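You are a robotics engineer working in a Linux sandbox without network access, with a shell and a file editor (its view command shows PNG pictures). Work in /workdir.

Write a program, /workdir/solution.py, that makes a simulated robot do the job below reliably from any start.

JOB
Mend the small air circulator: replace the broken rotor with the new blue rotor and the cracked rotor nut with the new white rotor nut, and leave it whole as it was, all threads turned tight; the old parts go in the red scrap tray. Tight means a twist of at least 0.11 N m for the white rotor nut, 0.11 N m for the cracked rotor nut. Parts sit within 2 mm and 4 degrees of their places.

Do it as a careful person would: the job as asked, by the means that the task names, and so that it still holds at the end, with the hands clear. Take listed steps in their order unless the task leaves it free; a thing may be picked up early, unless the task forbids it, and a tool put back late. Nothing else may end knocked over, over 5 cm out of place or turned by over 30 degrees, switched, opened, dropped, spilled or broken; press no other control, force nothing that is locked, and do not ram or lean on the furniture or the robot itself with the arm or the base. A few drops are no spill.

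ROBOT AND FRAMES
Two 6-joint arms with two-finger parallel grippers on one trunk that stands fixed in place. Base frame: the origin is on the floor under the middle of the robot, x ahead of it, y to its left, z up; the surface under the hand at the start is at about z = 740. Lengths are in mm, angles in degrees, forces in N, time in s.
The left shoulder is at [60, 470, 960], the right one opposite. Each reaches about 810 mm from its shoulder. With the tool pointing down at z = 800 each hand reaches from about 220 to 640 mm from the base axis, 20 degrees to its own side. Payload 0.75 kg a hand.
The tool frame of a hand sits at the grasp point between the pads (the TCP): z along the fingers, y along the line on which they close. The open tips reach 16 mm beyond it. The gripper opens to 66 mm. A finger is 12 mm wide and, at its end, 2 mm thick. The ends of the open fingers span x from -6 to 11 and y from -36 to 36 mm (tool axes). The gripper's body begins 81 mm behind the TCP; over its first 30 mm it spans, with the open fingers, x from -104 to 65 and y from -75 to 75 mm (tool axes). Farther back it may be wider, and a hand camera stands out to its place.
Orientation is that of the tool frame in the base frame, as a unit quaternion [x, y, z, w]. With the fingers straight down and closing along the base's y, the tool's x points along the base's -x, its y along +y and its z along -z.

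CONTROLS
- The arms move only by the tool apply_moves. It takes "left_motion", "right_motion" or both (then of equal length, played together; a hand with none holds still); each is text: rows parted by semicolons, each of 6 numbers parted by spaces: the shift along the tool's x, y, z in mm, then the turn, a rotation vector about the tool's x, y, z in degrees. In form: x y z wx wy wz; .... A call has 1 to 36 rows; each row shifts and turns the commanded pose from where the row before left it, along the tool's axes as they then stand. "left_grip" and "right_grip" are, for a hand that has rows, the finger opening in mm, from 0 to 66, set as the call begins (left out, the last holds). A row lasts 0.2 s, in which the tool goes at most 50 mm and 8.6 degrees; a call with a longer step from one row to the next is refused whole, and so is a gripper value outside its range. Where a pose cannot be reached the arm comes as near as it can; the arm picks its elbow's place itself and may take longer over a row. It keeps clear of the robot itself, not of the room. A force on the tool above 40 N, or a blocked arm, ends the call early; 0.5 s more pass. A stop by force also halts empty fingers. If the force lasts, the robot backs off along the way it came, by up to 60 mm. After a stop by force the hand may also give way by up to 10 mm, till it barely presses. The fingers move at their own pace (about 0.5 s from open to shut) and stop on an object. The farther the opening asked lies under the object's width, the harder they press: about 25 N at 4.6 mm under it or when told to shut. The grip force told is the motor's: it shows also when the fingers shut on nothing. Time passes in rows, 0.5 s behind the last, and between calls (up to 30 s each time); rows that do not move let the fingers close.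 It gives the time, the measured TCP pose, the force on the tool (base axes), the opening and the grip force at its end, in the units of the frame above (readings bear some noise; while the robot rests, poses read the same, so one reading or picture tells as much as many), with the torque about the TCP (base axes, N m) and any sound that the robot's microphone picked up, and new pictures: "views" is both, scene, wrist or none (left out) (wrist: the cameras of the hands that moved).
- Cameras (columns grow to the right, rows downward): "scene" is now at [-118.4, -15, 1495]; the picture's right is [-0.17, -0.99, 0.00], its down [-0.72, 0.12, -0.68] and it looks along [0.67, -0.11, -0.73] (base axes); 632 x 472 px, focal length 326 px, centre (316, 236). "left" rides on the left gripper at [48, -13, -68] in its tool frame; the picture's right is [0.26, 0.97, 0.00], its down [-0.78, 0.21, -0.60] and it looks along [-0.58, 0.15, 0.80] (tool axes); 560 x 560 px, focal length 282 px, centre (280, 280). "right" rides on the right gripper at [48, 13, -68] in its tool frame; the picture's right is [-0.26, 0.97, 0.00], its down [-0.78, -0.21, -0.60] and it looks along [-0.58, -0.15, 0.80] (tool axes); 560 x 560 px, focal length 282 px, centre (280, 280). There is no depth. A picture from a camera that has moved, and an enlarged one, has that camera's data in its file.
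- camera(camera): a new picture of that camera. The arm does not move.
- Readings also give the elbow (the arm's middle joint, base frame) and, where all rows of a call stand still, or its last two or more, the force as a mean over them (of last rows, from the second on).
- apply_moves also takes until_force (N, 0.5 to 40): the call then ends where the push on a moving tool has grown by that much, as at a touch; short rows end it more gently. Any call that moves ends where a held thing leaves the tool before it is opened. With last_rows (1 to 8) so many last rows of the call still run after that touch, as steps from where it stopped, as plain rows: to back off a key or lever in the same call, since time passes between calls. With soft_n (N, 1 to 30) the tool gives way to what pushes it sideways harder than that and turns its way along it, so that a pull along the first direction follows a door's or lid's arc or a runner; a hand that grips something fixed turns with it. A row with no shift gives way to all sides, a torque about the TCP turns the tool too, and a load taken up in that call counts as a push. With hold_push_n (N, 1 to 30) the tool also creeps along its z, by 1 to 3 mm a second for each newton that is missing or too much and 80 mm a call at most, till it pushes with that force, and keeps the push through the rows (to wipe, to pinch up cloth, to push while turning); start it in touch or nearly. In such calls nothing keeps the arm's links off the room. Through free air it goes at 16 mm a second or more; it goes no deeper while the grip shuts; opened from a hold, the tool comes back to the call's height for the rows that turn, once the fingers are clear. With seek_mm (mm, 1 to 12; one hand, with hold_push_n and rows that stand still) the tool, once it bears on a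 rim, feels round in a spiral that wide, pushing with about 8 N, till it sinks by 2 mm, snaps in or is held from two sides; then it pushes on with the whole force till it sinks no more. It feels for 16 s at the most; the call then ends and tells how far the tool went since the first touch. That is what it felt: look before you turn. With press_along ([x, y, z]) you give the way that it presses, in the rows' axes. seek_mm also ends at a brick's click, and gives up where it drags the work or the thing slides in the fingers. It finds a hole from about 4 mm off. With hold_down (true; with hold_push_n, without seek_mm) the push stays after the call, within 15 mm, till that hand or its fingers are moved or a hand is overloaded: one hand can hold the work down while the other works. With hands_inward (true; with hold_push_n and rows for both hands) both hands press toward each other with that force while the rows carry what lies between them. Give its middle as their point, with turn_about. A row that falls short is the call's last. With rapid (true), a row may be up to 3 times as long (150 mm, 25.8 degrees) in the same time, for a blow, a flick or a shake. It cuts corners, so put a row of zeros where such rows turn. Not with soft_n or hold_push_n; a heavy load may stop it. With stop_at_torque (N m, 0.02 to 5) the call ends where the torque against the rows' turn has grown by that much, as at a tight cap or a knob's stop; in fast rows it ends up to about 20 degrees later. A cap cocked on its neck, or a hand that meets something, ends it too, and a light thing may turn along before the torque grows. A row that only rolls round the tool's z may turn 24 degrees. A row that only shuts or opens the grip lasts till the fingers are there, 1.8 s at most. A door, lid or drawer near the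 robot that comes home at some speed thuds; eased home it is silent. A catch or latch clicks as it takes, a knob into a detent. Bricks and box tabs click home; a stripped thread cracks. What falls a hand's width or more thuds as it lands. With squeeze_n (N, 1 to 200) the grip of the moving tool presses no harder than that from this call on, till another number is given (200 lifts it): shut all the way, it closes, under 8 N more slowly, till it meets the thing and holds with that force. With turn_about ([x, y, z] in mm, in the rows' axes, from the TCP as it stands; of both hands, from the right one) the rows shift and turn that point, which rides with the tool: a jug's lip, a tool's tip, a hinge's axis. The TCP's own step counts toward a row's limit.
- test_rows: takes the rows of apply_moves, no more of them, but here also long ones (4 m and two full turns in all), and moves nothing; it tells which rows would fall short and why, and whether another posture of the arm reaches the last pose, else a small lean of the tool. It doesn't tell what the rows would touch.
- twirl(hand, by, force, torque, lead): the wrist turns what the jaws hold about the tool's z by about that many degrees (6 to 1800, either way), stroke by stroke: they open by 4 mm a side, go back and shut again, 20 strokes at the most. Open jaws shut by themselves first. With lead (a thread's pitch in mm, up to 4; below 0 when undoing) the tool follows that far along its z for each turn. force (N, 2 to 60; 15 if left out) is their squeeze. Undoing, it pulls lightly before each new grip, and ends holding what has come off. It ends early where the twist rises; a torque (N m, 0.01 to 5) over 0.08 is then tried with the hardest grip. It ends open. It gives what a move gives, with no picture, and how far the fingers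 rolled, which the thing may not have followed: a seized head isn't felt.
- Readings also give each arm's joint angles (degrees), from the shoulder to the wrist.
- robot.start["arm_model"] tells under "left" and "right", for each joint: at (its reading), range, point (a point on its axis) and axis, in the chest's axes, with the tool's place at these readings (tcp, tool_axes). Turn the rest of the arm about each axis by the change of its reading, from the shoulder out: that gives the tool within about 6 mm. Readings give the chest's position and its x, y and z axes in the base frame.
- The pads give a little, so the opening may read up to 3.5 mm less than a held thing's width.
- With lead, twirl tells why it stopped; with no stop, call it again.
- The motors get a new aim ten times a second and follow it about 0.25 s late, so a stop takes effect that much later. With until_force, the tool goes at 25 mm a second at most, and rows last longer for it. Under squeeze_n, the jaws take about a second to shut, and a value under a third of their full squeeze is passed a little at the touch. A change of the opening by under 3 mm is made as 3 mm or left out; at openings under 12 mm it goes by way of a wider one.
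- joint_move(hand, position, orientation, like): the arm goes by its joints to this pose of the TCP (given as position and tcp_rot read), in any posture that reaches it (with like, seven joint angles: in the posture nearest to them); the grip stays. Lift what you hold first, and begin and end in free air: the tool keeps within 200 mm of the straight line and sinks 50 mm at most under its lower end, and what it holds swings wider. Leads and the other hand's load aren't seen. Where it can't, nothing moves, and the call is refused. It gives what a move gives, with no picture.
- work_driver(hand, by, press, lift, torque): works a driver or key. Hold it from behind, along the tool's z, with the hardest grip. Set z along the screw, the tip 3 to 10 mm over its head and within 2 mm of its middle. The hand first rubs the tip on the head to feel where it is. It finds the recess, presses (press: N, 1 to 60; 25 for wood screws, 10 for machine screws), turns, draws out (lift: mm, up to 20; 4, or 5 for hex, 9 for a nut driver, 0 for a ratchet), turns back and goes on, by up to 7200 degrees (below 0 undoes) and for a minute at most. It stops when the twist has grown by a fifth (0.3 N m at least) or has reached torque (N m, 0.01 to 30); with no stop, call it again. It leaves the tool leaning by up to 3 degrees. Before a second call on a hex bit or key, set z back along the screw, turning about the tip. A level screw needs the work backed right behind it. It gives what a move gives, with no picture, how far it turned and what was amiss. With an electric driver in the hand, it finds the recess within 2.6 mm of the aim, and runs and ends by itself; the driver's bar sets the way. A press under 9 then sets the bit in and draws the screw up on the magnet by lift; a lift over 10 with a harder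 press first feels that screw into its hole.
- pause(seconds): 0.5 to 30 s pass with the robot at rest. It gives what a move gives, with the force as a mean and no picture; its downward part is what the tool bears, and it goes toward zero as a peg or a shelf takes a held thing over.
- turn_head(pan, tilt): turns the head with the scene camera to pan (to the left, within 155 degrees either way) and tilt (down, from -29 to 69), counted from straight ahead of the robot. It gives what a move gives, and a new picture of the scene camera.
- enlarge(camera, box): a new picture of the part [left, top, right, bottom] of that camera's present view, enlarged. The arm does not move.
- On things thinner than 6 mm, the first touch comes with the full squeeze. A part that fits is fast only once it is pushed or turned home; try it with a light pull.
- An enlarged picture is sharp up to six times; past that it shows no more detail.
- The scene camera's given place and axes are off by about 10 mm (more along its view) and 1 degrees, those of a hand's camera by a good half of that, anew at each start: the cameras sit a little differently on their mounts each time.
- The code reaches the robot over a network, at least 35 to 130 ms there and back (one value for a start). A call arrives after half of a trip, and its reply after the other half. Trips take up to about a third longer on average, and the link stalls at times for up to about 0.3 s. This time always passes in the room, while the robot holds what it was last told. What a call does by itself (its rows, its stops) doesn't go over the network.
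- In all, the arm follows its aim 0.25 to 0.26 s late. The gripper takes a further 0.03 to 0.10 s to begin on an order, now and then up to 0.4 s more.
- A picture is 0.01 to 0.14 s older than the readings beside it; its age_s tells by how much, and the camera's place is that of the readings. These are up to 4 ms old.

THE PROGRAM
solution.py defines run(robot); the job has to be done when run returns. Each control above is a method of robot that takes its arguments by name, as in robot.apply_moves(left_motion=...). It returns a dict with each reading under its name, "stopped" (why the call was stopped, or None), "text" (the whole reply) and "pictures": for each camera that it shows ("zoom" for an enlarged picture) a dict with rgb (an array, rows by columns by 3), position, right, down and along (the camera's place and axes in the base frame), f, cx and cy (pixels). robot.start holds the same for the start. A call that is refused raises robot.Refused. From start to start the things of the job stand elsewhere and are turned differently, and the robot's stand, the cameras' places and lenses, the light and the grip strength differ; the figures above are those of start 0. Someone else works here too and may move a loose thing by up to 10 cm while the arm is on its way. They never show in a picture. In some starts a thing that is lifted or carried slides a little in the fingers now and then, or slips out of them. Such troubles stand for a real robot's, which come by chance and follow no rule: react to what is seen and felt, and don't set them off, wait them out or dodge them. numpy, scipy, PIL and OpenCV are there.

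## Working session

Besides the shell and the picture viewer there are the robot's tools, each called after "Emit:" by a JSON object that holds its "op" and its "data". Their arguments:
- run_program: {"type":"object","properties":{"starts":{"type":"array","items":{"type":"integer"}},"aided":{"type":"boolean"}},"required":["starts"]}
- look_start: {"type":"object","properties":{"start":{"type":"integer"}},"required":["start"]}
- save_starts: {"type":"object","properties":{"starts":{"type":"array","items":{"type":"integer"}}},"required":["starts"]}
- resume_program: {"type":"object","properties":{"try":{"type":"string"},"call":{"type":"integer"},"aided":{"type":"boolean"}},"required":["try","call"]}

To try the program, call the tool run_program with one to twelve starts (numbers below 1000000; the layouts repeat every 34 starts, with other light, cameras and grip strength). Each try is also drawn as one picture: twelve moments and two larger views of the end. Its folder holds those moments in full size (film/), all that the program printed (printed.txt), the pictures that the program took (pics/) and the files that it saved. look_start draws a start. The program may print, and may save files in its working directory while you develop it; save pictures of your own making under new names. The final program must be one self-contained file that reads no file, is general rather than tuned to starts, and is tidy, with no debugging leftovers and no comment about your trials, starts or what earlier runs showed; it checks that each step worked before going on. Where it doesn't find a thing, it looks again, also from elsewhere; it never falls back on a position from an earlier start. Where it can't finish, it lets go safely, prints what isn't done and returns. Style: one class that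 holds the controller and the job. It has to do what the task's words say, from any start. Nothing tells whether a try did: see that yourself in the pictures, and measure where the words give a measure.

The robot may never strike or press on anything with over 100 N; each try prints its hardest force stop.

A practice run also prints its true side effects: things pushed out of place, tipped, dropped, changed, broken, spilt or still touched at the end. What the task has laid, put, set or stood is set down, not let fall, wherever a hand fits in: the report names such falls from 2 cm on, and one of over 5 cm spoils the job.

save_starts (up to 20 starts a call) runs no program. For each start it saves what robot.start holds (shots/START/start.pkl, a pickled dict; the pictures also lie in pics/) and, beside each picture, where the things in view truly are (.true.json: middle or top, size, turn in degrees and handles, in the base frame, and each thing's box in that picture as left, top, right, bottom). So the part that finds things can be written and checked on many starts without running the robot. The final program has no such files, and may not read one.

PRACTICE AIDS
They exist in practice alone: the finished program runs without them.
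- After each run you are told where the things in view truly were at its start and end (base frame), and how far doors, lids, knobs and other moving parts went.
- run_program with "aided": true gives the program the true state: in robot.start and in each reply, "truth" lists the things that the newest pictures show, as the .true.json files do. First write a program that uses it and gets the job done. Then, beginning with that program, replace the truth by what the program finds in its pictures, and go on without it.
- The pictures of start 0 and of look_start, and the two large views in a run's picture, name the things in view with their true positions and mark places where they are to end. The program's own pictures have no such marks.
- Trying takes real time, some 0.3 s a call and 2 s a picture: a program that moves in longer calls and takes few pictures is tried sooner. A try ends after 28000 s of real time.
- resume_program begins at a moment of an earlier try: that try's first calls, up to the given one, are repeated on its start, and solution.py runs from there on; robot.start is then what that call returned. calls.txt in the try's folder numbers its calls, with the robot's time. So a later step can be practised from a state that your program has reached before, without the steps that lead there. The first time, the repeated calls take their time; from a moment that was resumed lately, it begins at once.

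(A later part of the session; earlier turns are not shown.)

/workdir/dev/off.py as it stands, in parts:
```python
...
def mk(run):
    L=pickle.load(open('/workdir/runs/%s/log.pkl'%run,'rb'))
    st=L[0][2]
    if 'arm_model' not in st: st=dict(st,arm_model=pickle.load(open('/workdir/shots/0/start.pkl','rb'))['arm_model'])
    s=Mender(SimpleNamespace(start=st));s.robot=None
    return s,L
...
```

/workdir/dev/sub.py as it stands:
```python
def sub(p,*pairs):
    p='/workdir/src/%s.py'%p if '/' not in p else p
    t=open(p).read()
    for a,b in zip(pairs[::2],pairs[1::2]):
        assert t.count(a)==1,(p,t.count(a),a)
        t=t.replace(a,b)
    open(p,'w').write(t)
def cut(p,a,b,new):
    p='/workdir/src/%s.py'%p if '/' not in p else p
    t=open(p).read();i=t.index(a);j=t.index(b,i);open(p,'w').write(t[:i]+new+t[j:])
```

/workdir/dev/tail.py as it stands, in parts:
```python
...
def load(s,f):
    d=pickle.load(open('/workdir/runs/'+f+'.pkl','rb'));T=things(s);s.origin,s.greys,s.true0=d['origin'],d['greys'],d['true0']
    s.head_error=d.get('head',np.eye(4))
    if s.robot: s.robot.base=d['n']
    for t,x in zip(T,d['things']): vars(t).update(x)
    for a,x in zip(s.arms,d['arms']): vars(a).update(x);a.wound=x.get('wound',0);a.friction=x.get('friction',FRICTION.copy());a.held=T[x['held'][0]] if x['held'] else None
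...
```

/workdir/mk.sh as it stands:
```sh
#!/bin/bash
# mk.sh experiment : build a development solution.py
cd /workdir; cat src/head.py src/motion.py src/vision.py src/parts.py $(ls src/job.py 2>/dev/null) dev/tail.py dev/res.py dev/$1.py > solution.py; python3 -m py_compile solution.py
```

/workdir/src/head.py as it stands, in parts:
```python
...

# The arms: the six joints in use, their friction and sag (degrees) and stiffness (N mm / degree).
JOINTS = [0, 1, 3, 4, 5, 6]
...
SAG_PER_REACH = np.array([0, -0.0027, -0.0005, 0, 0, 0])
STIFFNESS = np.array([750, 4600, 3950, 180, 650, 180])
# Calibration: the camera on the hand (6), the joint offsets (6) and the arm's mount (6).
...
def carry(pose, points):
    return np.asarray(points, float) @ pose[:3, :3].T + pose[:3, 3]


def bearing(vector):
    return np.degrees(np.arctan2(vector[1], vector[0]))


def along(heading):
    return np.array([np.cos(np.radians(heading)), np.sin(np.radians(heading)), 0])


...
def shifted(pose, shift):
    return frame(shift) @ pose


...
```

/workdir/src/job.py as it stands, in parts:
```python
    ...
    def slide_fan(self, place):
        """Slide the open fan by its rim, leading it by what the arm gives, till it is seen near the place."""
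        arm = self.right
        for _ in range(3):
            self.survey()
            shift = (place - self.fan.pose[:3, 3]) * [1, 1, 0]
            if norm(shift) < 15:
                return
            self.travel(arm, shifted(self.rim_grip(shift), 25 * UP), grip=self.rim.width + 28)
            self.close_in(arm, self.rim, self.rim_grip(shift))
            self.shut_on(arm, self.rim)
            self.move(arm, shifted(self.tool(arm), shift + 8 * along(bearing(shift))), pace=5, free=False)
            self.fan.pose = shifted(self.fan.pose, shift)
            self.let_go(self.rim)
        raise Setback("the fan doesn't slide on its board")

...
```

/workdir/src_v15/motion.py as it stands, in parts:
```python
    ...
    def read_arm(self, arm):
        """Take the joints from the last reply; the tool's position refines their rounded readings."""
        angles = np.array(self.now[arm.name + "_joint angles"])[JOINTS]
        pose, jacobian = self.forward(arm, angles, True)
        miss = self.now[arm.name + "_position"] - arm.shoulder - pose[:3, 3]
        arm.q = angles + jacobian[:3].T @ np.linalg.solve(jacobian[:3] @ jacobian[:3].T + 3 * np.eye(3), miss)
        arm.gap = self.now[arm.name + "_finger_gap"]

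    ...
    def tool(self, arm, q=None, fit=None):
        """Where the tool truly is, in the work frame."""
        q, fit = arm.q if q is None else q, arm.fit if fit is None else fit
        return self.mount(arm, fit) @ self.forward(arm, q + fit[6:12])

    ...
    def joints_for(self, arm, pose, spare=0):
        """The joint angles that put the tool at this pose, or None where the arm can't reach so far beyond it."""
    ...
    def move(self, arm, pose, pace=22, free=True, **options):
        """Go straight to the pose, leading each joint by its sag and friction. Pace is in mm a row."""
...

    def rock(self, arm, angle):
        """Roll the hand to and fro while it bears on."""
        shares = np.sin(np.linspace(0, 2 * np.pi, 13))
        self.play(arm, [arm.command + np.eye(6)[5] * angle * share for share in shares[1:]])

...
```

Emit:
{"op": "run_program", "data": {"starts": [323,340,342,345,348,350,352,356,360,363,368,370], "aided": true}}

```text
start 323: the program ran to its end; ended at 761 s after 449 calls; force stops 0; side effects: sf body was pushed out of place; picture: runs/101_start323/film.png
truly, at the start (base frame, mm): blue rotor middle [570.0, -11.0, 763.0], turned -90.0 degrees; front guard middle [520.0, -185.0, 864.0], turned -90.0 degrees; white rotor nut middle [387.0, -115.0, 758.0], turned 53.0 degrees; guard pin middle [520.0, -277.0, 854.0], turned -90.0 degrees; broken rotor middle [513.0, -188.0, 835.0], turned -90.0 degrees; red scrap tray top [500.0, 169.0, 753.0], turned -90.0 degrees; red scrap tray middle [500.0, 169.0, 760.0], turned -90.0 degrees; fan parts board middle [500.0, -120.0, 750.0], turned -90.0 degrees; small fan body middle [520.0, -185.0, 804.0], turned -90.0 degrees
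truly, at the end (base frame, mm): blue rotor middle [459.0, -173.0, 835.0], turned -155.0 degrees; front guard middle [501.0, -605.0, 761.0], turned -90.0 degrees; white rotor nut middle [387.0, -115.0, 758.0], turned 53.0 degrees; guard pin middle [502.0, -513.0, 752.0], turned -90.0 degrees; broken rotor middle [523.0, 159.0, 767.0], turned -36.0 degrees; cracked rotor nut middle [422.0, 165.0, 762.0], turned 16.0 degrees; red scrap tray top [500.0, 169.0, 753.0], turned -90.0 degrees; small fan body middle [462.0, -172.0, 804.0], turned -98.0 degrees; fan parts board middle [500.0, -120.0, 750.0], turned -90.0 degrees; red scrap tray middle [500.0, 169.0, 760.0], turned -90.0 degrees; small air circulator leaflet middle [823.0, -194.0, 873.0], turned -98.0 degrees

start 340: the program ran to its end; ended at 1670 s after 1029 calls; force stops 0; side effects: none; picture: runs/101_start340/film.png
truly, at the start (base frame, mm): blue rotor middle [520.0, -61.0, 763.0], turned -90.0 degrees; front guard middle [470.0, -235.0, 864.0], turned -90.0 degrees; white rotor nut middle [326.0, -233.0, 758.0], turned 18.0 degrees; guard pin middle [470.0, -143.0, 854.0], turned -90.0 degrees; guard pin middle [470.0, -327.0, 854.0], turned -90.0 degrees; broken rotor middle [463.0, -238.0, 835.0], turned -90.0 degrees; cracked rotor nut middle [470.0, -235.0, 858.0], turned -90.0 degrees; red scrap tray top [450.0, 119.0, 753.0], turned -90.0 degrees; red scrap tray middle [450.0, 119.0, 760.0], turned -90.0 degrees; small fan body middle [470.0, -235.0, 804.0], turned -90.0 degrees; fan parts board middle [450.0, -170.0, 750.0], turned -90.0 degrees; small air circulator leaflet middle [754.0, -249.0, 873.0], turned -91.0 degrees
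truly, at the end (base frame, mm): blue rotor middle [459.0, -231.0, 835.0], turned -98.0 degrees; front guard middle [459.0, -228.0, 864.0], turned -85.0 degrees; white rotor nut middle [459.0, -228.0, 858.0], turned 33.0 degrees; guard pin middle [452.0, -136.0, 854.0], turned -39.0 degrees; guard pin middle [466.0, -320.0, 854.0], turned -77.0 degrees; broken rotor middle [475.0, 110.0, 767.0], turned -37.0 degrees; cracked rotor nut middle [375.0, 114.0, 762.0], turned 9.0 degrees; red scrap tray top [451.0, 119.0, 753.0], turned -90.0 degrees; small fan body middle [459.0, -228.0, 804.0], turned -86.0 degrees; fan parts board middle [451.0, -170.0, 750.0], turned -90.0 degrees

start 342: the program ran to its end; ended at 1055 s after 657 calls; force stops 0; side effects: none; picture: runs/101_start342/film.png
truly, at the start (base frame, mm): blue rotor middle [520.0, -11.0, 763.0], turned -90.0 degrees; front guard middle [470.0, -185.0, 864.0], turned -90.0 degrees; white rotor nut middle [290.0, -371.0, 758.0], turned 149.0 degrees; guard pin middle [470.0, -93.0, 854.0], turned -90.0 degrees; guard pin middle [470.0, -277.0, 854.0], turned -90.0 degrees; broken rotor middle [463.0, -188.0, 835.0], turned -90.0 degrees; red scrap tray top [450.0, 169.0, 753.0], turned -90.0 degrees; fan parts board middle [450.0, -120.0, 750.0], turned -90.0 degrees; red scrap tray middle [450.0, 169.0, 760.0], turned -90.0 degrees; small fan body middle [470.0, -185.0, 804.0], turned -90.0 degrees; small air circulator leaflet middle [743.0, -48.0, 873.0], turned -94.0 degrees
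truly, at the end (base frame, mm): blue rotor middle [465.0, -189.0, 835.0], turned -136.0 degrees; front guard middle [468.0, -186.0, 864.0], turned -93.0 degrees; white rotor nut middle [468.0, -186.0, 858.0], turned 152.0 degrees; guard pin middle [472.0, -94.0, 854.0], turned -104.0 degrees; guard pin middle [463.0, -278.0, 854.0], turned -104.0 degrees; broken rotor middle [475.0, 158.0, 767.0], turned -37.0 degrees; cracked rotor nut middle [374.0, 165.0, 762.0], turned 13.0 degrees; red scrap tray top [450.0, 169.0, 753.0], turned -90.0 degrees; small fan body middle [468.0, -186.0, 804.0], turned -93.0 degrees; red scrap tray middle [450.0, 169.0, 760.0], turned -90.0 degrees; fan parts board middle [450.0, -120.0, 750.0], turned -90.0 degrees

start 345: the program ran to its end; ended at 1329 s after 837 calls; force stops 0; side effects: none; picture: runs/101_start345/film.png
truly, at the start (base frame, mm): blue rotor middle [520.0, 39.0, 763.0], turned -90.0 degrees; front guard middle [470.0, -135.0, 864.0], turned -90.0 degrees; white rotor nut middle [303.0, -200.0, 758.0], turned 144.0 degrees; guard pin middle [470.0, -43.0, 854.0], turned -90.0 degrees; guard pin middle [470.0, -227.0, 854.0], turned -90.0 degrees; broken rotor middle [463.0, -138.0, 835.0], turned -90.0 degrees; cracked rotor nut middle [470.0, -135.0, 858.0], turned -90.0 degrees; red scrap tray top [450.0, 219.0, 753.0], turned -90.0 degrees; fan parts board middle [450.0, -70.0, 750.0], turned -90.0 degrees; red scrap tray middle [450.0, 219.0, 760.0], turned -90.0 degrees; small fan body middle [470.0, -135.0, 804.0], turned -90.0 degrees
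truly, at the end (base frame, mm): blue rotor middle [467.0, -133.0, 835.0], turned -36.0 degrees; front guard middle [464.0, -131.0, 864.0], turned -91.0 degrees; guard pin middle [466.0, -39.0, 854.0], turned -95.0 degrees; guard pin middle [463.0, -223.0, 854.0], turned -88.0 degrees; broken rotor middle [474.0, 208.0, 767.0], turned -35.0 degrees; cracked rotor nut middle [374.0, 215.0, 762.0], turned 18.0 degrees; red scrap tray top [450.0, 219.0, 753.0], turned -90.0 degrees; red scrap tray middle [450.0, 219.0, 760.0], turned -90.0 degrees; small fan body middle [465.0, -131.0, 804.0], turned -91.0 degrees

start 348: the program ran to its end; ended at 756 s after 427 calls; force stops 0; side effects: none; picture: runs/101_start348/film.png
truly, at the start (base frame, mm): blue rotor middle [520.0, 39.0, 763.0], turned -90.0 degrees; front guard middle [470.0, -135.0, 864.0], turned -90.0 degrees; white rotor nut middle [382.0, 6.0, 758.0], turned 24.0 degrees; guard pin middle [470.0, -43.0, 854.0], turned -90.0 degrees; guard pin middle [470.0, -227.0, 854.0], turned -90.0 degrees; broken rotor middle [463.0, -138.0, 835.0], turned -90.0 degrees; cracked rotor nut middle [470.0, -135.0, 858.0], turned -90.0 degrees; red scrap tray top [450.0, 219.0, 753.0], turned -90.0 degrees; small fan body middle [470.0, -135.0, 804.0], turned -90.0 degrees; fan parts board middle [450.0, -70.0, 750.0], turned -90.0 degrees; red scrap tray middle [450.0, 219.0, 760.0], turned -90.0 degrees; small air circulator leaflet middle [731.0, -146.0, 873.0], turned -91.0 degrees
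truly, at the end (base frame, mm): blue rotor middle [447.0, -98.0, 835.0], turned -124.0 degrees; front guard middle [455.0, -555.0, 761.0], turned -90.0 degrees; white rotor nut middle [382.0, 6.0, 758.0], turned 24.0 degrees; guard pin middle [456.0, -464.0, 753.0], turned -80.0 degrees; broken rotor middle [481.0, 208.0, 767.0], turned 6.0 degrees; cracked rotor nut middle [373.0, 216.0, 762.0], turned 16.0 degrees; red scrap tray top [450.0, 219.0, 753.0], turned -90.0 degrees; small fan body middle [449.0, -95.0, 804.0], turned -86.0 degrees; fan parts board middle [450.0, -70.0, 750.0], turned -90.0 degrees; small air circulator leaflet middle [731.0, -146.0, 873.0], turned -91.0 degrees; red scrap tray middle [450.0, 219.0, 760.0], turned -90.0 degrees

start 350: the program ran to its end; ended at 1318 s after 791 calls; force stops 0; side effects: none; picture: runs/101_start350/film.png
truly, at the start (base frame, mm): blue rotor middle [520.0, 39.0, 763.0], turned -90.0 degrees; front guard middle [470.0, -135.0, 864.0], turned -90.0 degrees; white rotor nut middle [317.0, -222.0, 758.0], turned 149.0 degrees; guard pin middle [470.0, -43.0, 854.0], turned -90.0 degrees; guard pin middle [470.0, -227.0, 854.0], turned -90.0 degrees; broken rotor middle [463.0, -138.0, 835.0], turned -90.0 degrees; cracked rotor nut middle [470.0, -135.0, 858.0], turned -90.0 degrees; red scrap tray top [450.0, 219.0, 753.0], turned -90.0 degrees; small fan body middle [470.0, -135.0, 804.0], turned -90.0 degrees; fan parts board middle [450.0, -70.0, 750.0], turned -90.0 degrees; red scrap tray middle [450.0, 219.0, 760.0], turned -90.0 degrees
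truly, at the end (base frame, mm): blue rotor middle [466.0, -135.0, 835.0], turned -125.0 degrees; front guard middle [468.0, -132.0, 864.0], turned -85.0 degrees; guard pin middle [461.0, -40.0, 854.0], turned -78.0 degrees; guard pin middle [476.0, -224.0, 854.0], turned -106.0 degrees; broken rotor middle [474.0, 211.0, 767.0], turned -36.0 degrees; cracked rotor nut middle [374.0, 219.0, 762.0], turned 18.0 degrees; red scrap tray top [450.0, 219.0, 753.0], turned -90.0 degrees; red scrap tray middle [450.0, 219.0, 760.0], turned -90.0 degrees; small fan body middle [468.0, -132.0, 804.0], turned -85.0 degrees

start 352: the program ran to its end; ended at 1446 s after 929 calls; force stops 0; side effects: none; picture: runs/101_start352/film.png
truly, at the start (base frame, mm): blue rotor middle [570.0, -61.0, 763.0], turned -90.0 degrees; front guard middle [520.0, -235.0, 864.0], turned -90.0 degrees; white rotor nut middle [499.0, -397.0, 758.0], turned -98.0 degrees; guard pin middle [520.0, -327.0, 854.0], turned -90.0 degrees; broken rotor middle [513.0, -238.0, 835.0], turned -90.0 degrees; cracked rotor nut middle [520.0, -235.0, 858.0], turned -90.0 degrees; red scrap tray top [500.0, 119.0, 753.0], turned -90.0 degrees; small fan body middle [520.0, -235.0, 804.0], turned -90.0 degrees; red scrap tray middle [500.0, 119.0, 760.0], turned -90.0 degrees; fan parts board middle [500.0, -170.0, 750.0], turned -90.0 degrees
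truly, at the end (base frame, mm): blue rotor middle [522.0, -252.0, 835.0], turned -113.0 degrees; front guard middle [523.0, -249.0, 864.0], turned -99.0 degrees; guard pin middle [538.0, -158.0, 854.0], turned -103.0 degrees; guard pin middle [509.0, -339.0, 854.0], turned -104.0 degrees; broken rotor middle [524.0, 112.0, 767.0], turned -40.0 degrees; cracked rotor nut middle [425.0, 117.0, 762.0], turned 11.0 degrees; red scrap tray top [500.0, 119.0, 753.0], turned -90.0 degrees; small fan body middle [523.0, -249.0, 804.0], turned -99.0 degrees; fan parts board middle [500.0, -170.0, 750.0], turned -90.0 degrees; red scrap tray middle [500.0, 119.0, 760.0], turned -90.0 degrees

start 356: the program ran to its end; ended at 1386 s after 744 calls; force stops 0; side effects: sf body was pushed out of place; picture: runs/101_start356/film.png
truly, at the start (base frame, mm): blue rotor middle [520.0, 39.0, 763.0], turned -90.0 degrees; front guard middle [470.0, -135.0, 864.0], turned -90.0 degrees; white rotor nut middle [301.0, -111.0, 758.0], turned -113.0 degrees; guard pin middle [470.0, -227.0, 854.0], turned -90.0 degrees; broken rotor middle [463.0, -138.0, 835.0], turned -90.0 degrees; red scrap tray top [450.0, 219.0, 753.0], turned -90.0 degrees; red scrap tray middle [450.0, 219.0, 760.0], turned -90.0 degrees; fan parts board middle [450.0, -70.0, 750.0], turned -90.0 degrees; small fan body middle [470.0, -135.0, 804.0], turned -90.0 degrees
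truly, at the end (base frame, mm): blue rotor middle [388.0, -109.0, 835.0], turned -133.0 degrees; front guard middle [450.0, -555.0, 761.0], turned -90.0 degrees; white rotor nut middle [301.0, -111.0, 758.0], turned -113.0 degrees; guard pin middle [450.0, -462.0, 752.0], turned -94.0 degrees; guard pin middle [449.0, -647.0, 752.0], turned -94.0 degrees; broken rotor middle [474.0, 207.0, 767.0], turned -35.0 degrees; cracked rotor nut middle [374.0, 215.0, 762.0], turned 19.0 degrees; red scrap tray top [450.0, 219.0, 753.0], turned -90.0 degrees; small fan body middle [390.0, -106.0, 804.0], turned -92.0 degrees; fan parts board middle [450.0, -70.0, 750.0], turned -90.0 degrees; red scrap tray middle [450.0, 219.0, 760.0], turned -90.0 degrees; small air circulator leaflet middle [770.0, -48.0, 873.0], turned -92.0 degrees

start 360: the program ran to its end; ended at 1691 s after 956 calls; force stops 0; side effects: none; picture: runs/101_start360/film.png
truly, at the start (base frame, mm): blue rotor middle [499.0, 98.0, 763.0], turned -90.0 degrees; front guard middle [470.0, -85.0, 864.0], turned -90.0 degrees; white rotor nut middle [335.0, -107.0, 758.0], turned -148.0 degrees; guard pin middle [470.0, 7.0, 854.0], turned -90.0 degrees; guard pin middle [470.0, -177.0, 854.0], turned -90.0 degrees; broken rotor middle [463.0, -88.0, 835.0], turned -90.0 degrees; cracked rotor nut middle [470.0, -85.0, 858.0], turned -90.0 degrees; red scrap tray top [450.0, 269.0, 753.0], turned -90.0 degrees; small fan body middle [470.0, -85.0, 804.0], turned -90.0 degrees; fan parts board middle [450.0, -20.0, 750.0], turned -90.0 degrees; red scrap tray middle [450.0, 269.0, 760.0], turned -90.0 degrees
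truly, at the end (base frame, mm): blue rotor middle [466.0, -86.0, 835.0], turned -109.0 degrees; front guard middle [467.0, -83.0, 864.0], turned -99.0 degrees; guard pin middle [481.0, 8.0, 854.0], turned -115.0 degrees; guard pin middle [453.0, -174.0, 854.0], turned -110.0 degrees; broken rotor middle [474.0, 262.0, 767.0], turned -106.0 degrees; cracked rotor nut middle [379.0, 264.0, 762.0], turned -13.0 degrees; red scrap tray top [450.0, 269.0, 753.0], turned -90.0 degrees; red scrap tray middle [450.0, 269.0, 760.0], turned -90.0 degrees

start 363: the program ran to its end; ended at 1696 s after 1059 calls; force stops 0; side effects: none; picture: runs/101_start363/film.png
truly, at the start (base frame, mm): blue rotor middle [470.0, -11.0, 763.0], turned -90.0 degrees; front guard middle [420.0, -185.0, 864.0], turned -90.0 degrees; white rotor nut middle [396.0, -319.0, 758.0], turned -69.0 degrees; guard pin middle [420.0, -277.0, 854.0], turned -90.0 degrees; broken rotor middle [413.0, -188.0, 835.0], turned -90.0 degrees; cracked rotor nut middle [420.0, -185.0, 858.0], turned -90.0 degrees; red scrap tray top [400.0, 169.0, 753.0], turned -90.0 degrees; red scrap tray middle [400.0, 169.0, 760.0], turned -90.0 degrees; fan parts board middle [400.0, -120.0, 750.0], turned -90.0 degrees; small fan body middle [420.0, -185.0, 804.0], turned -90.0 degrees; small air circulator leaflet middle [712.0, -86.0, 873.0], turned -82.0 degrees
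truly, at the end (base frame, mm): blue rotor middle [425.0, -206.0, 835.0], turned -102.0 degrees; front guard middle [399.0, -605.0, 761.0], turned -90.0 degrees; white rotor nut middle [426.0, -202.0, 858.0], turned -88.0 degrees; guard pin middle [400.0, -513.0, 752.0], turned -85.0 degrees; guard pin middle [400.0, -697.0, 752.0], turned -146.0 degrees; broken rotor middle [424.0, 158.0, 767.0], turned -33.0 degrees; cracked rotor nut middle [322.0, 165.0, 762.0], turned 19.0 degrees; red scrap tray top [400.0, 170.0, 753.0], turned -90.0 degrees; small fan body middle [426.0, -202.0, 804.0], turned -91.0 degrees; fan parts board middle [400.0, -119.0, 750.0], turned -90.0 degrees; small air circulator leaflet middle [712.0, -86.0, 873.0], turned -82.0 degrees; red scrap tray middle [400.0, 170.0, 760.0], turned -90.0 degrees

start 368: the program ran to its end; ended at 716 s after 443 calls; force stops 0; side effects: sf body was pushed out of place; picture: runs/101_start368/film.png
truly, at the start (base frame, mm): blue rotor middle [520.0, 89.0, 763.0], turned -90.0 degrees; front guard middle [470.0, -85.0, 864.0], turned -90.0 degrees; white rotor nut middle [483.0, -222.0, 758.0], turned -46.0 degrees; guard pin middle [470.0, 7.0, 854.0], turned -90.0 degrees; guard pin middle [470.0, -177.0, 854.0], turned -90.0 degrees; broken rotor middle [463.0, -88.0, 835.0], turned -90.0 degrees; red scrap tray top [450.0, 269.0, 753.0], turned -90.0 degrees; small fan body middle [470.0, -85.0, 804.0], turned -90.0 degrees; fan parts board middle [450.0, -20.0, 750.0], turned -90.0 degrees; red scrap tray middle [450.0, 269.0, 760.0], turned -90.0 degrees; small air circulator leaflet middle [758.0, -16.0, 873.0], turned -87.0 degrees
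truly, at the end (base frame, mm): blue rotor middle [476.0, -133.0, 835.0], turned 143.0 degrees; front guard middle [450.0, -505.0, 761.0], turned -90.0 degrees; white rotor nut middle [483.0, -222.0, 758.0], turned -46.0 degrees; guard pin middle [450.0, -413.0, 752.0], turned -100.0 degrees; broken rotor middle [468.0, 265.0, 767.0], turned -108.0 degrees; cracked rotor nut middle [372.0, 262.0, 762.0], turned 38.0 degrees; red scrap tray top [450.0, 269.0, 753.0], turned -90.0 degrees; small fan body middle [479.0, -135.0, 804.0], turned -85.0 degrees; fan parts board middle [450.0, -20.0, 750.0], turned -90.0 degrees; small air circulator leaflet middle [758.0, -16.0, 873.0], turned -87.0 degrees; red scrap tray middle [450.0, 269.0, 760.0], turned -90.0 degrees

start 370: the program ran to its end; ended at 774 s after 481 calls; force stops 0; side effects: sf body was pushed out of place; picture: runs/101_start370/film.png
truly, at the start (base frame, mm): blue rotor middle [568.0, -2.0, 763.0], turned -4.0 degrees; front guard middle [570.0, -185.0, 864.0], turned -90.0 degrees; white rotor nut middle [586.0, -320.0, 758.0], turned 122.0 degrees; guard pin middle [570.0, -93.0, 854.0], turned -90.0 degrees; broken rotor middle [563.0, -188.0, 835.0], turned -90.0 degrees; red scrap tray top [550.0, 169.0, 753.0], turned -90.0 degrees; red scrap tray middle [550.0, 169.0, 760.0], turned -90.0 degrees; fan parts board middle [550.0, -120.0, 750.0], turned -90.0 degrees; small fan body middle [570.0, -185.0, 804.0], turned -90.0 degrees
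truly, at the end (base frame, mm): blue rotor middle [535.0, -243.0, 835.0], turned -47.0 degrees; front guard middle [550.0, -603.0, 761.0], turned -90.0 degrees; white rotor nut middle [586.0, -320.0, 758.0], turned 122.0 degrees; broken rotor middle [574.0, 156.0, 767.0], turned -40.0 degrees; cracked rotor nut middle [473.0, 165.0, 762.0], turned 3.0 degrees; red scrap tray top [550.0, 169.0, 753.0], turned -90.0 degrees; small fan body middle [533.0, -241.0, 804.0], turned -83.0 degrees; fan parts board middle [550.0, -120.0, 750.0], turned -90.0 degrees; small air circulator leaflet middle [851.0, -75.0, 873.0], turned -90.0 degrees; red scrap tray middle [550.0, 169.0, 760.0], turned -90.0 degrees
```

```bash
cd /workdir; for d in runs/101_*; do echo "== $d"; grep -h "SLIDE\|^While\|^Setback\|Setback:\|GAVE\|search white\|examine" $d/out.txt | tail -n +2 | sed 's/  */ /g; s/\[ /[/g; s/While [^:]*: //; s/ y-*[0-9.]* t[0-9.]*//g; s/\.[0-9]*//g; s/ -*0\]/]/g; s/white rotor nut//; s/ \]/]/g' | cut -c1-90 | uniq -c | sed 's/^ *1 //' | head -16; done
```

```text
== runs/101_start323
 SLIDE 449 [0 0] to [-64 31] got [-64 31]
<run_path>Setback: the fan doesn't slide on its board
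== runs/101_start340
 SLIDE 397 [-0 -0] to [-70 28] got [-63 20 0]
the  isn't where it was seen
 search  [-141 2 0] T [-144, 2,]
 SLIDE 436 [-63 20] to [-26 36] got [-28 37 0]
 SLIDE 645 [-30 37] to [-63 20] got [-63 20]
 SLIDE 685 [-63 20] to [-0 -0] got [-0 -0]
the fan doesn't slide on its board
 SLIDE 738 [-15 13] to [-0 -0] got [-0 -0]
the fan doesn't slide on its board
 SLIDE 794 [-15 12] to [-0 -0] got [-0 -0]
the fan doesn't slide on its board
 SLIDE 847 [-15 12] to [-0 -0] got [-0 -0]
the fan doesn't slide on its board
 SLIDE 903 [-13 11] to [-0 -0] got [-0 -0]
the fan doesn't slide on its board
 SLIDE 921 [-10 6] to [-0 -0] got [-10 6]
== runs/101_start342
== runs/101_start345
the blue rotor isn't where it was seen
 SLIDE 470 [-0 -0] to [-93 -38] got [-90 -43]
the  isn't where it was seen
 search  [-165 -64 0] T [-167, -65,]
 SLIDE 508 [-90 -44] to [-54 -27] got [-61 -26]
 SLIDE 711 [-63 -28] to [-90 -44] got [-92 -44]
 SLIDE 729 [-92 -44] to [-0 -0] got [-5 4]
== runs/101_start348
 SLIDE 427 [0 -0] to [-48 73] got [-48 73]
<run_path>Setback: the fan doesn't slide on its board
== runs/101_start350
 SLIDE 431 [0 0] to [-85 -47] got [-85 -52]
the  isn't where it was seen
 search  [-151 -85 0] T [-153, -87,]
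 SLIDE 468 [-85 -52] to [-50 -34] got [-52 -33]
 SLIDE 664 [-54 -35] to [-85 -52] got [-87 -56]
 SLIDE 681 [-87 -56] to [0 0] got [-1 2]
== runs/101_start352
 SLIDE 413 [-0 0 -0] to [-34 -85 -0] got [-37 -74]
the  isn't where it was seen
 search  [-21 -164 0] T [-21, -162,]
 SLIDE 475 [-37 -74] to [-57 -39] got [-57 -39]
the fan doesn't slide on its board
 SLIDE 709 [-54 -56] to [-37 -74] got [-37 -74]
the fan doesn't slide on its board
 SLIDE 726 [-40 -65] to [-37 -74] got [-39 -65]
 SLIDE 771 [-39 -65] to [-0 0 -0] got [-0 0 -0]
the fan doesn't slide on its board
 SLIDE 806 [4 -14 0] to [-0 0 -0] got [4 -13]
== runs/101_start356
 SLIDE 459 [-0 -0] to [-91 38] got [-80 29]
the  isn't where it was seen
 search  [-214 96 -9] T [-169, 24,]
the  isn't where it was seen
 515 examine  s0 mid [-211 60 -7] t89 T [([-169, 24, 9], 0)]
 search  [-214 167 -9] T [-169, 24,]
 569 examine  s0 mid [-202 297 5] t90 T [([-169, 24, 9], 0)]
 search  [-196 148 -9] T [-169, 24,]
 614 examine  s0 mid [-201 179 5] t90 T [([-169, 24, 9], 0)]
 search  [-196 146 -9] T [-169, 24,]
 658 examine  s0 mid [-201 188 5] t92 T [([-169, 24, 9], 0)]
 search  [-196 180 -9] T [-169, 24,]
 714 examine  s0 mid [-199 288 -6] t89 T [([-169, 24, 9], 0)]
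      6 the fallen  isn't found
GAVE UP
== runs/101_start360
the cracked rotor nut isn't where it was seen
 SLIDE 438 [0 0 -0] to [-56 -21 -0] got [-47 -29]
the  isn't where it was seen
 search  [-214 -21 -9] T [-135, -22,]
the  isn't where it was seen
 494 examine  s0 mid [-53 -118 99] t153 T [([-135, -22, 9], 0)]
 search  [-211 -26 -9] T [-135, -22,]
 545 examine  s0 mid [-134 -21 4] t176 T [([-135, -22, 9], 0)]
 search  [128 -232 0] T [127, -232,]
 577 examine  s0 mid [126 -230 10] t35 T [([127, -232, 9], 0)]
 search  [41 -250 0] T [43, -251,]
 616 examine  s0 mid [42 -250 3] t173 T [([43, -251, 9], 0)]
the fingers met something on the way to the 
 search  [42 -252 0] T [43, -251,]
 660 examine  s0 mid [43 -251 9] t7 T [([43, -251, 9], 0)]
 SLIDE 861 [-47 -30 -0] to [0 0 -0] got [-3 1]
== runs/101_start363
 SLIDE 388 [-0 -0] to [26 -73] got [18 -64]
the  isn't where it was seen
 search  [-22 -134] T [-24, -134,]
 SLIDE 425 [18 -64] to [38 -29] got [39 -39 -0]
 SLIDE 631 [39 -40] to [18 -64] got [16 -59]
 SLIDE 673 [16 -59] to [-0 -0] got [-0 -0]
the fan doesn't slide on its board
 SLIDE 728 [9 -20] to [-0 -0] got [-0 -0 -0]
the fan doesn't slide on its board
 SLIDE 782 [8 -20 -0] to [-0 -0] got [-0 -0]
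the fan doesn't slide on its board
 SLIDE 838 [8 -19] to [-0 -0] got [-0 -0 -0]
the fan doesn't slide on its board
 SLIDE 891 [8 -20] to [-0 -0] got [-0 -0]
the fan doesn't slide on its board
 SLIDE 947 [7 -19] to [-0 -0] got [-0 -0]
== runs/101_start368
 SLIDE 443 [-0 -0] to [20 -59] got [20 -59]
<run_path>Setback: the fan doesn't slide on its board
== runs/101_start370
 SLIDE 481 [-0 -0] to [-29 -71] got [-29 -71]
<run_path>Setback: the fan doesn't slide on its board
```

```bash
cd /workdir && python3 - <<'E'
exec(open('/workdir/dev/off.py').read())
for run in ('101_start368','101_start348','101_start323','101_start345','101_start340'):
  s,L=mk(run);load(s,run+'/s05');print(run);c=0
  def at(n):
    s.now=L[n][2];s.read_arm(s.right);return carry(s.tool(s.right),[3,0,11]),np.array(s.now['right_wrist_force']),s.right.gap
  for n in range(380,len(L)-2):
    if L[n][1].get('right_grip')==0 and 3<L[n][2]['right_finger_gap']<9 and c<5:
        a,b=at(n),at(n+1);c+=1
        print(' ',n,a[0],a[1],'->',b[0]-a[0],b[1],b[2])
E
```

```text
101_start368
  406 [ 25.9 -74.7  97.2] [3.4 2.2 0.9] -> [ 11.6 -43.4   0.2] [ 3.3  9.1 -2. ] 5.7
  423 [  49.2 -110.6   95. ] [ 2.9  1.7 -0.9] -> [ 3.2 -4.1  0.2] [-0.5  6.4 -0.1] 4.9
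  440 [-51.1   1.8  96.5] [ 1.4  1.6 -0.6] -> [ 0.  -0.5 -0.1] [-11.4  -4.    2. ] 5.1
101_start348
  398 [ 42.3 -66.7  97.6] [-2.1 -1.5 -0.2] -> [-21.6  42.    3.8] [ -0.7 -15.    4.2] 5.0
  411 [ 24.4 -24.8  97. ] [-4.9 -3.5 -0.1] -> [1.3 5.  4.5] [ -0.7 -15.    2.9] 6.1
  424 [ 28.1 -22.2  96.8] [-2.2 -1.5  0.4] -> [-1.2  4.1  5.4] [  5.2 -11.2   2.8] 5.8
101_start323
  418 [-71.1  33.1  96.1] [-1.  -1.7  0.1] -> [-54.1  19.    0.2] [12.2  1.2 -0.3] 4.8
  432 [-106.5   74.    98. ] [-0.9 -0.7  0.6] -> [-0.3  1.3  0.1] [ 0.  -9.4  0.7] 4.8
  446 [-101.8   78.6   97.7] [ 0.5 -1.8 -0.1] -> [ 0.3  2.5 -0.4] [-0.7 -9.   0.9] 4.8
101_start345
  463 [-73.4 -27.   97.9] [-0.9  1.2 -0.4] -> [-93.6 -41.5  -0.1] [ 7.6  4.2 -0.1] 4.9
  501 [-162.   -76.8   96.8] [-0.2 -0.7  0.6] -> [30.3 16.8 -1. ] [-18.9 -12.8   9. ] 5.1
  704 [-131.6  -68.1   97.6] [ 1.4  0.6 -0.1] -> [-28.8 -17.3   0.2] [ 9.   6.2 -0.1] 5.4
  722 [-163.5  -77.6   97.9] [-0.9 -1.1  0.5] -> [88.3 48.6 -0.6] [-14.8  -8.9   4.7] 4.9
101_start340
  390 [-73.9  27.5  97.9] [-1.9 -1.9  0.8] -> [-65.1  21.6  -0.6] [11.3  0.8  0. ] 5.2
  429 [-136.3  -10.9   97.6] [1.6 0.5 0.1] -> [34.1 21.7 -1.5] [-12.1  -5.5   5. ] 4.9
  638 [-100.1    1.7   96. ] [ 0.9 -0.6  0.6] -> [-34.4 -18.8  -0.6] [9.7 5.1 0.3] 4.9
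  655 [-139.3   45.4   97.7] [ 0.2 -0.2  0.7] -> [50.9 -4.6  1. ] [-14.9   0.8   7. ] 5.8
  668 [-75.7  64.6  97.3] [-1.8 -1.2  1.7] -> [2.3 1.2 1.2] [-13.7   0.    2.8] 5.9
```

```bash
cd /workdir && python3 - <<'E'
exec(open('/workdir/dev/sub.py').read())
sub('job','''            self.move(arm, shifted(self.tool(arm), shift + 8 * along(bearing(shift))), pace=5, free=False)
            self.fan.pose = shifted(self.fan.pose, shift)
''','''            self.fan.pose = shifted(self.fan.pose, self.drag(arm, shift) * [1, 1, 0])
''',
'''"""Slide the open fan by its rim, leading it by what the arm gives, till it is seen near the place."""''',
'''"""Slide the open fan on its board by the rim, till it is seen near the place."""''')
sub('motion','''    def rock(self, arm, angle):''','''    def drag(self, arm, shift):
        """Shift the hand against a load, step by step, leading each joint by what it gives. Gives how far it got."""
        start, wound = self.tool(arm), 0
        for share in np.r_[np.arange(10, norm(shift), 10) / norm(shift), 1, 1]:
            goal = shifted(start, share * shift)
            if not self.move(arm, goal, free=False, wound=wound):
                break
            wound = np.clip(wound + 0.8 * (self.joints_for(arm, goal) - arm.q), -MOST_LEAD, MOST_LEAD)
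        return (self.tool(arm) - start)[:3, 3]

    def rock(self, arm, angle):''')
sub('head','''# The arms: the six joints in use, their friction and sag (degrees) and stiffness (N mm / degree).''',
'''# The arms: the six joints in use, their friction, sag and greatest lead (degrees) and stiffness (N mm / degree).''',
'''STIFFNESS = ''','''MOST_LEAD = np.array([11, 2, 2, 14, 6, 4])
STIFFNESS = ''')
E
./mk.sh d3; sed 's/  */ /g' runs/101_start360/out.txt | grep -A14 "CROWDED" | cut -c1-150; ls runs/101_start360/pics | wc -l; cat dev/t_search.py | head -30
```

```text
 CROWDED [-47.9 -29.9 0.1] y-4.3 t0.1 fan [-48, -30, 0] y-4 t0 | white rotor nut [-135, -22, 0] y-58 t0
## 5 screwing the white nut on tight
 439 approach right white rotor nut hd 163 lean 0 roll 0
 444 NOLOC white rotor nut h5 s0.09 o0 [-196.3 -20.8 -0. ] y-0.0 t0.0 T [-135, -22, 0] y-58 t0
 SETBACK 444 []
While screwing the white nut on tight: the white rotor nut isn't where it was seen.
 452 loc fan's rim h175 s0.97 o1 [-47.7 -29.2 0.5] y-4.3 t0.5 T [-48, -30, 0] y-4 t0
 455 loc fan's rim h112 s0.91 o0 [-47.9 -29.7 0.2] y-4.3 t0.1 T [-48, -30, 0] y-4 t0
 455 loc fan h147 s0.92 o0 [-47.9 -29.7 0.2] y-4.3 t0.0 T [-48, -30, 0] y-4 t0
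 search white rotor nut [-214.5 -21. -9. ] y-0.0 t0.0 T [-135, -22, 0] y-58 t0
 461 approach right white rotor nut hd 47 lean 0 roll 0
 465 NOLOC white rotor nut h11 s0.16 o0 [-218.2 -15.4 -10.4] y0.0 t0.4 T [-135, -22, 0] y-58 t0
 SETBACK 465 []
While screwing the white nut on tight: the white rotor nut isn't where it was seen.
 472 loc fan's rim h174 s0.97 o1 [-47.6 -29.2 0.5] y-4.3 t0.5 T [-48, -30, 0] y-4 t0
304
exec(open('/workdir/dev/off.py').read())
import collections,copy
R=collections.defaultdict(list)
for d in sorted(glob.glob('/workdir/runs/'+sys.argv[1]+'_*')):
    try: s,L=mk(d[14:])
    except Exception: continue
    t0=[np.r_[t['centre'][:2],749] for t in L[0][2].get('truth',[]) if t['name']=='small fan body']
    if not t0: continue
    s.park=lambda a:0
    for f in sorted(glob.glob(d+'/o_*scrap_tray.jpg')):
        n=int(f.split('/o_')[1][:3]);dd,v=lview(d+'/o_%03d.pkl'%n)
        if n>=len(L): continue
        T=lambda name:[np.r_[t['centre'][:2],t['foot_top_z'][0]]-t0[0] for t in L[n][2]['truth'] if t['name']==TN.get(name,name) and 'centre' in t]
        if T('fan'): s.fan.pose=frame(T('fan')[0])
        for t in (s.new_nut,s.new_rotor,s.tray,s.guard,s.old_nut,s.old_rotor):
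            v.hidden[:]=0;s.overview=lambda:v;t.refuted=[];t.pose=frame();t.seen=False
            if t is s.guard:
                for p in s.pins: p.state='fitted' if sys.argv[1]>'060' else 'loose'
            for o in s.parts[2:]:
                q=[p for p in T(o.name) if p[2]<10]
                o.state='loose' if q and o is not t and (o is s.guard or 'start_only'=='') else 'missing'
                if q: o.pose=frame(q[0]);o.level=q[0][2]
            sc,pl,_=s.likeliest(v,t);tr_=[p for p in T(t.name) if p[2]<10]
            if not tr_: R[t.name+' absent'].append((sc,0,0,d[14:],pl.tolist()));continue
            try: s.search(t);e=norm(t.pose[:2,3]-tr_[0][:2])
            except Setback: e=999
            R[t.name].append((sc,norm(pl-tr_[0][:2]),e,d[14:],pl.tolist()))
np.set_printoptions(precision=2)
for k,x in R.items():
    a=np.array([r[:3] for r in x]);print(k,len(x),*np.percentile(a,[0,50,100],axis=0).T,[r[3:] for r in x if r[2]>15 or 'absent' in k and r[0]>.2][:3])
```

Emit:
{"op": "resume_program", "data": {"try": "101_start348", "call": 385, "aided": true}}

```text
start 348: the program ran to its end; ended at 742 s after 37 calls; force stops 0; side effects: sf body was pushed out of place; sf body is still touched; picture: runs/102_start348/film.png
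truly, at the start (base frame, mm): blue rotor middle [520.0, 39.0, 763.0], turned -90.0 degrees; front guard middle [470.0, -135.0, 864.0], turned -90.0 degrees; white rotor nut middle [382.0, 6.0, 758.0], turned 24.0 degrees; guard pin middle [470.0, -43.0, 854.0], turned -90.0 degrees; guard pin middle [470.0, -227.0, 854.0], turned -90.0 degrees; broken rotor middle [463.0, -138.0, 835.0], turned -90.0 degrees; cracked rotor nut middle [470.0, -135.0, 858.0], turned -90.0 degrees; red scrap tray top [450.0, 219.0, 753.0], turned -90.0 degrees; small fan body middle [470.0, -135.0, 804.0], turned -90.0 degrees; fan parts board middle [450.0, -70.0, 750.0], turned -90.0 degrees; red scrap tray middle [450.0, 219.0, 760.0], turned -90.0 degrees; small air circulator leaflet middle [731.0, -146.0, 873.0], turned -91.0 degrees
truly, at the end (base frame, mm): blue rotor middle [426.0, -84.0, 835.0], turned -123.0 degrees; front guard middle [455.0, -555.0, 761.0], turned -90.0 degrees; white rotor nut middle [382.0, 6.0, 758.0], turned 24.0 degrees; broken rotor middle [481.0, 208.0, 767.0], turned 6.0 degrees; cracked rotor nut middle [373.0, 216.0, 762.0], turned 16.0 degrees; red scrap tray top [450.0, 219.0, 753.0], turned -90.0 degrees; small fan body middle [427.0, -81.0, 804.0], turned -85.0 degrees; fan parts board middle [450.0, -70.0, 750.0], turned -90.0 degrees; small air circulator leaflet middle [731.0, -146.0, 873.0], turned -91.0 degrees; red scrap tray middle [450.0, 219.0, 760.0], turned -90.0 degrees
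```

```bash
cd /workdir && grep -H "dump s05" runs/101_*/out.txt | cut -c6-70; head -3 runs/102*/out.txt
```

```text
101_start323/out.txt:== dump s05 call 405 t 688.9
101_start340/out.txt:== dump s05 call 378 t 622.2
101_start342/out.txt:== dump s05 call 378 t 644.0
101_start345/out.txt:== dump s05 call 450 t 731.6
101_start348/out.txt:== dump s05 call 384 t 679.0
101_start350/out.txt:== dump s05 call 412 t 701.4
101_start352/out.txt:== dump s05 call 394 t 650.5
101_start356/out.txt:== dump s05 call 422 t 686.9
101_start360/out.txt:== dump s05 call 419 t 699.0
101_start363/out.txt:== dump s05 call 367 t 608.1
101_start368/out.txt:== dump s05 call 392 t 640.4
101_start370/out.txt:== dump s05 call 427 t 696.6
resumed 101_start348/s05.pkl 0.07073670170855806
   387 loc white rotor nut h54 s0.81 o0 [-87.7 141.7   0. ] y-0.0 t0.0 T [-88, 141, 0] y114 t0
  CROWD white rotor nut [-48.9  74.4  -0. ]
```

```bash
cd /workdir && sed 's/  */ /g' runs/102*/out.txt | cut -c1-150 | grep -v "^ File\|~~" | tail -22; cat > dev/t_drag.py <<'E'
exec(open('/workdir/dev/off.py').read())
s,L=mk(sys.argv[1]);load(s,sys.argv[2])
for n in range(1,len(L)):
    r=L[n][2]
    if 'left_position' in r and (3<r['right_finger_gap']<9 or 3<L[n-1][2].get('right_finger_gap',0)<9):
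        s.now=r;s.read_arm(s.right);print(n,carry(s.tool(s.right),[3,0,11]),s.right.q,r['right_wrist_force'],r['right_finger_gap'])
E
python3 dev/t_drag.py 102_start348 101_start348/s05
```

```text
resumed 101_start348/s05.pkl 0.07073670170855806
 387 loc white rotor nut h54 s0.81 o0 [-87.7 141.7 0. ] y-0.0 t0.0 T [-88, 141, 0] y114 t0
 CROWD white rotor nut [-48.9 74.4 -0. ]
 390 loc fan's rim h107 s0.91 o0 [ 0.2 -0.3 -0.3] y-0.1 t0.1 T [0, 0, 0] y0 t0
 390 loc fan h142 s0.92 o0 [ 0.2 -0.3 -0.3] y-0.1 t0.0 T [0, 0, 0] y0 t0
 shut 396 pt [ 43.5 -66.3 93.8] lag [ 0. 0. 0.2 0.1 -0. -0.5] F [2.4 1.1 0.5] Mz -0.29 gap 5.8
 412 loc fan's rim h106 s0.89 o0 [-42.8 53.6 0. ] y-0.1 t0.1 T [-43, 53, 0] y5 t0
 412 loc fan h141 s0.92 o0 [-42.8 53.5 -0. ] y5.1 t0.0 T [-43, 53, 0] y5 t0
 SLIDE 421 [ 0.3 -0.2 0.1] y-0.1 t0.0 to [-48.7 74.2 0.1] got [-42.8 53.5 -0. ] y5.1 t0.0
Traceback (most recent call last):
<run_path>.Setback: the fingers met something on the way to the fan's rim
real time 68 cpu 2
12 [ 43.5 -66.3  98.8] [31.2 43.2 62.2 -2.7 76.9 -1.7] [2.4, 1.1, 0.5] 5.8
13 [ 43.5 -66.4  98.8] [31.2 43.2 62.3 -2.8 76.9 -0.5] [9.0, 2.6, 0.4] 5.4
14 [ 43.3 -66.8  98.9] [31.4 43.  62.5 -3.4 76.7  0.5] [4.5, -4.3, -1.8] 5.4
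15 [ 42.7 -65.7 100.8] [31.8 42.8 62.6 -3.9 76.7  1.4] [8.9, -8.4, 1.6] 5.4
16 [ 5.1 -9.1 99. ] [38.4 43.1 62.4 -2.2 76.7  2.6] [-1.1, -6.7, -0.4] 5.4
17 [ 5.  -8.9 98.9] [38.3 43.2 62.2 -2.  76.9  3.3] [-4.0, -3.6, 1.0] 5.4
18 [ 5.  -8.8 98.9] [38.3 43.4 61.9 -2.  77.2  4.5] [-4.2, -3.2, -0.6] 5.4
19 [ 4.9 -8.8 98.9] [38.6 43.4 61.9 -2.6 77.2  5.8] [-7.8, -6.8, 1.1] 5.4
20 [ 4.9 -8.8 98.9] [38.7 43.4 61.8 -3.1 77.3  6.7] [-6.8, -9.9, 2.0] 5.4
21 [ 5.  -8.3 99.6] [38.9 43.9 60.7 -3.4 78.4  7.5] [-4.6, -13.6, 2.8] 5.4
22 [ 5.8 -8.  99.3] [38.9 43.9 60.9 -3.6 78.   7.6] [6.5, -10.8, 8.8] 5.8
23 [ 5.8 -7.7 98.9] [39.  44.  60.8 -3.6 78.   7.2] [-1.0, -0.4, -0.6] 5.8
24 [ 5.4 -7.1 98.9] [39.  44.  60.8 -3.4 78.   7.2] [-1.9, -2.1, -0.6] 19.4
```

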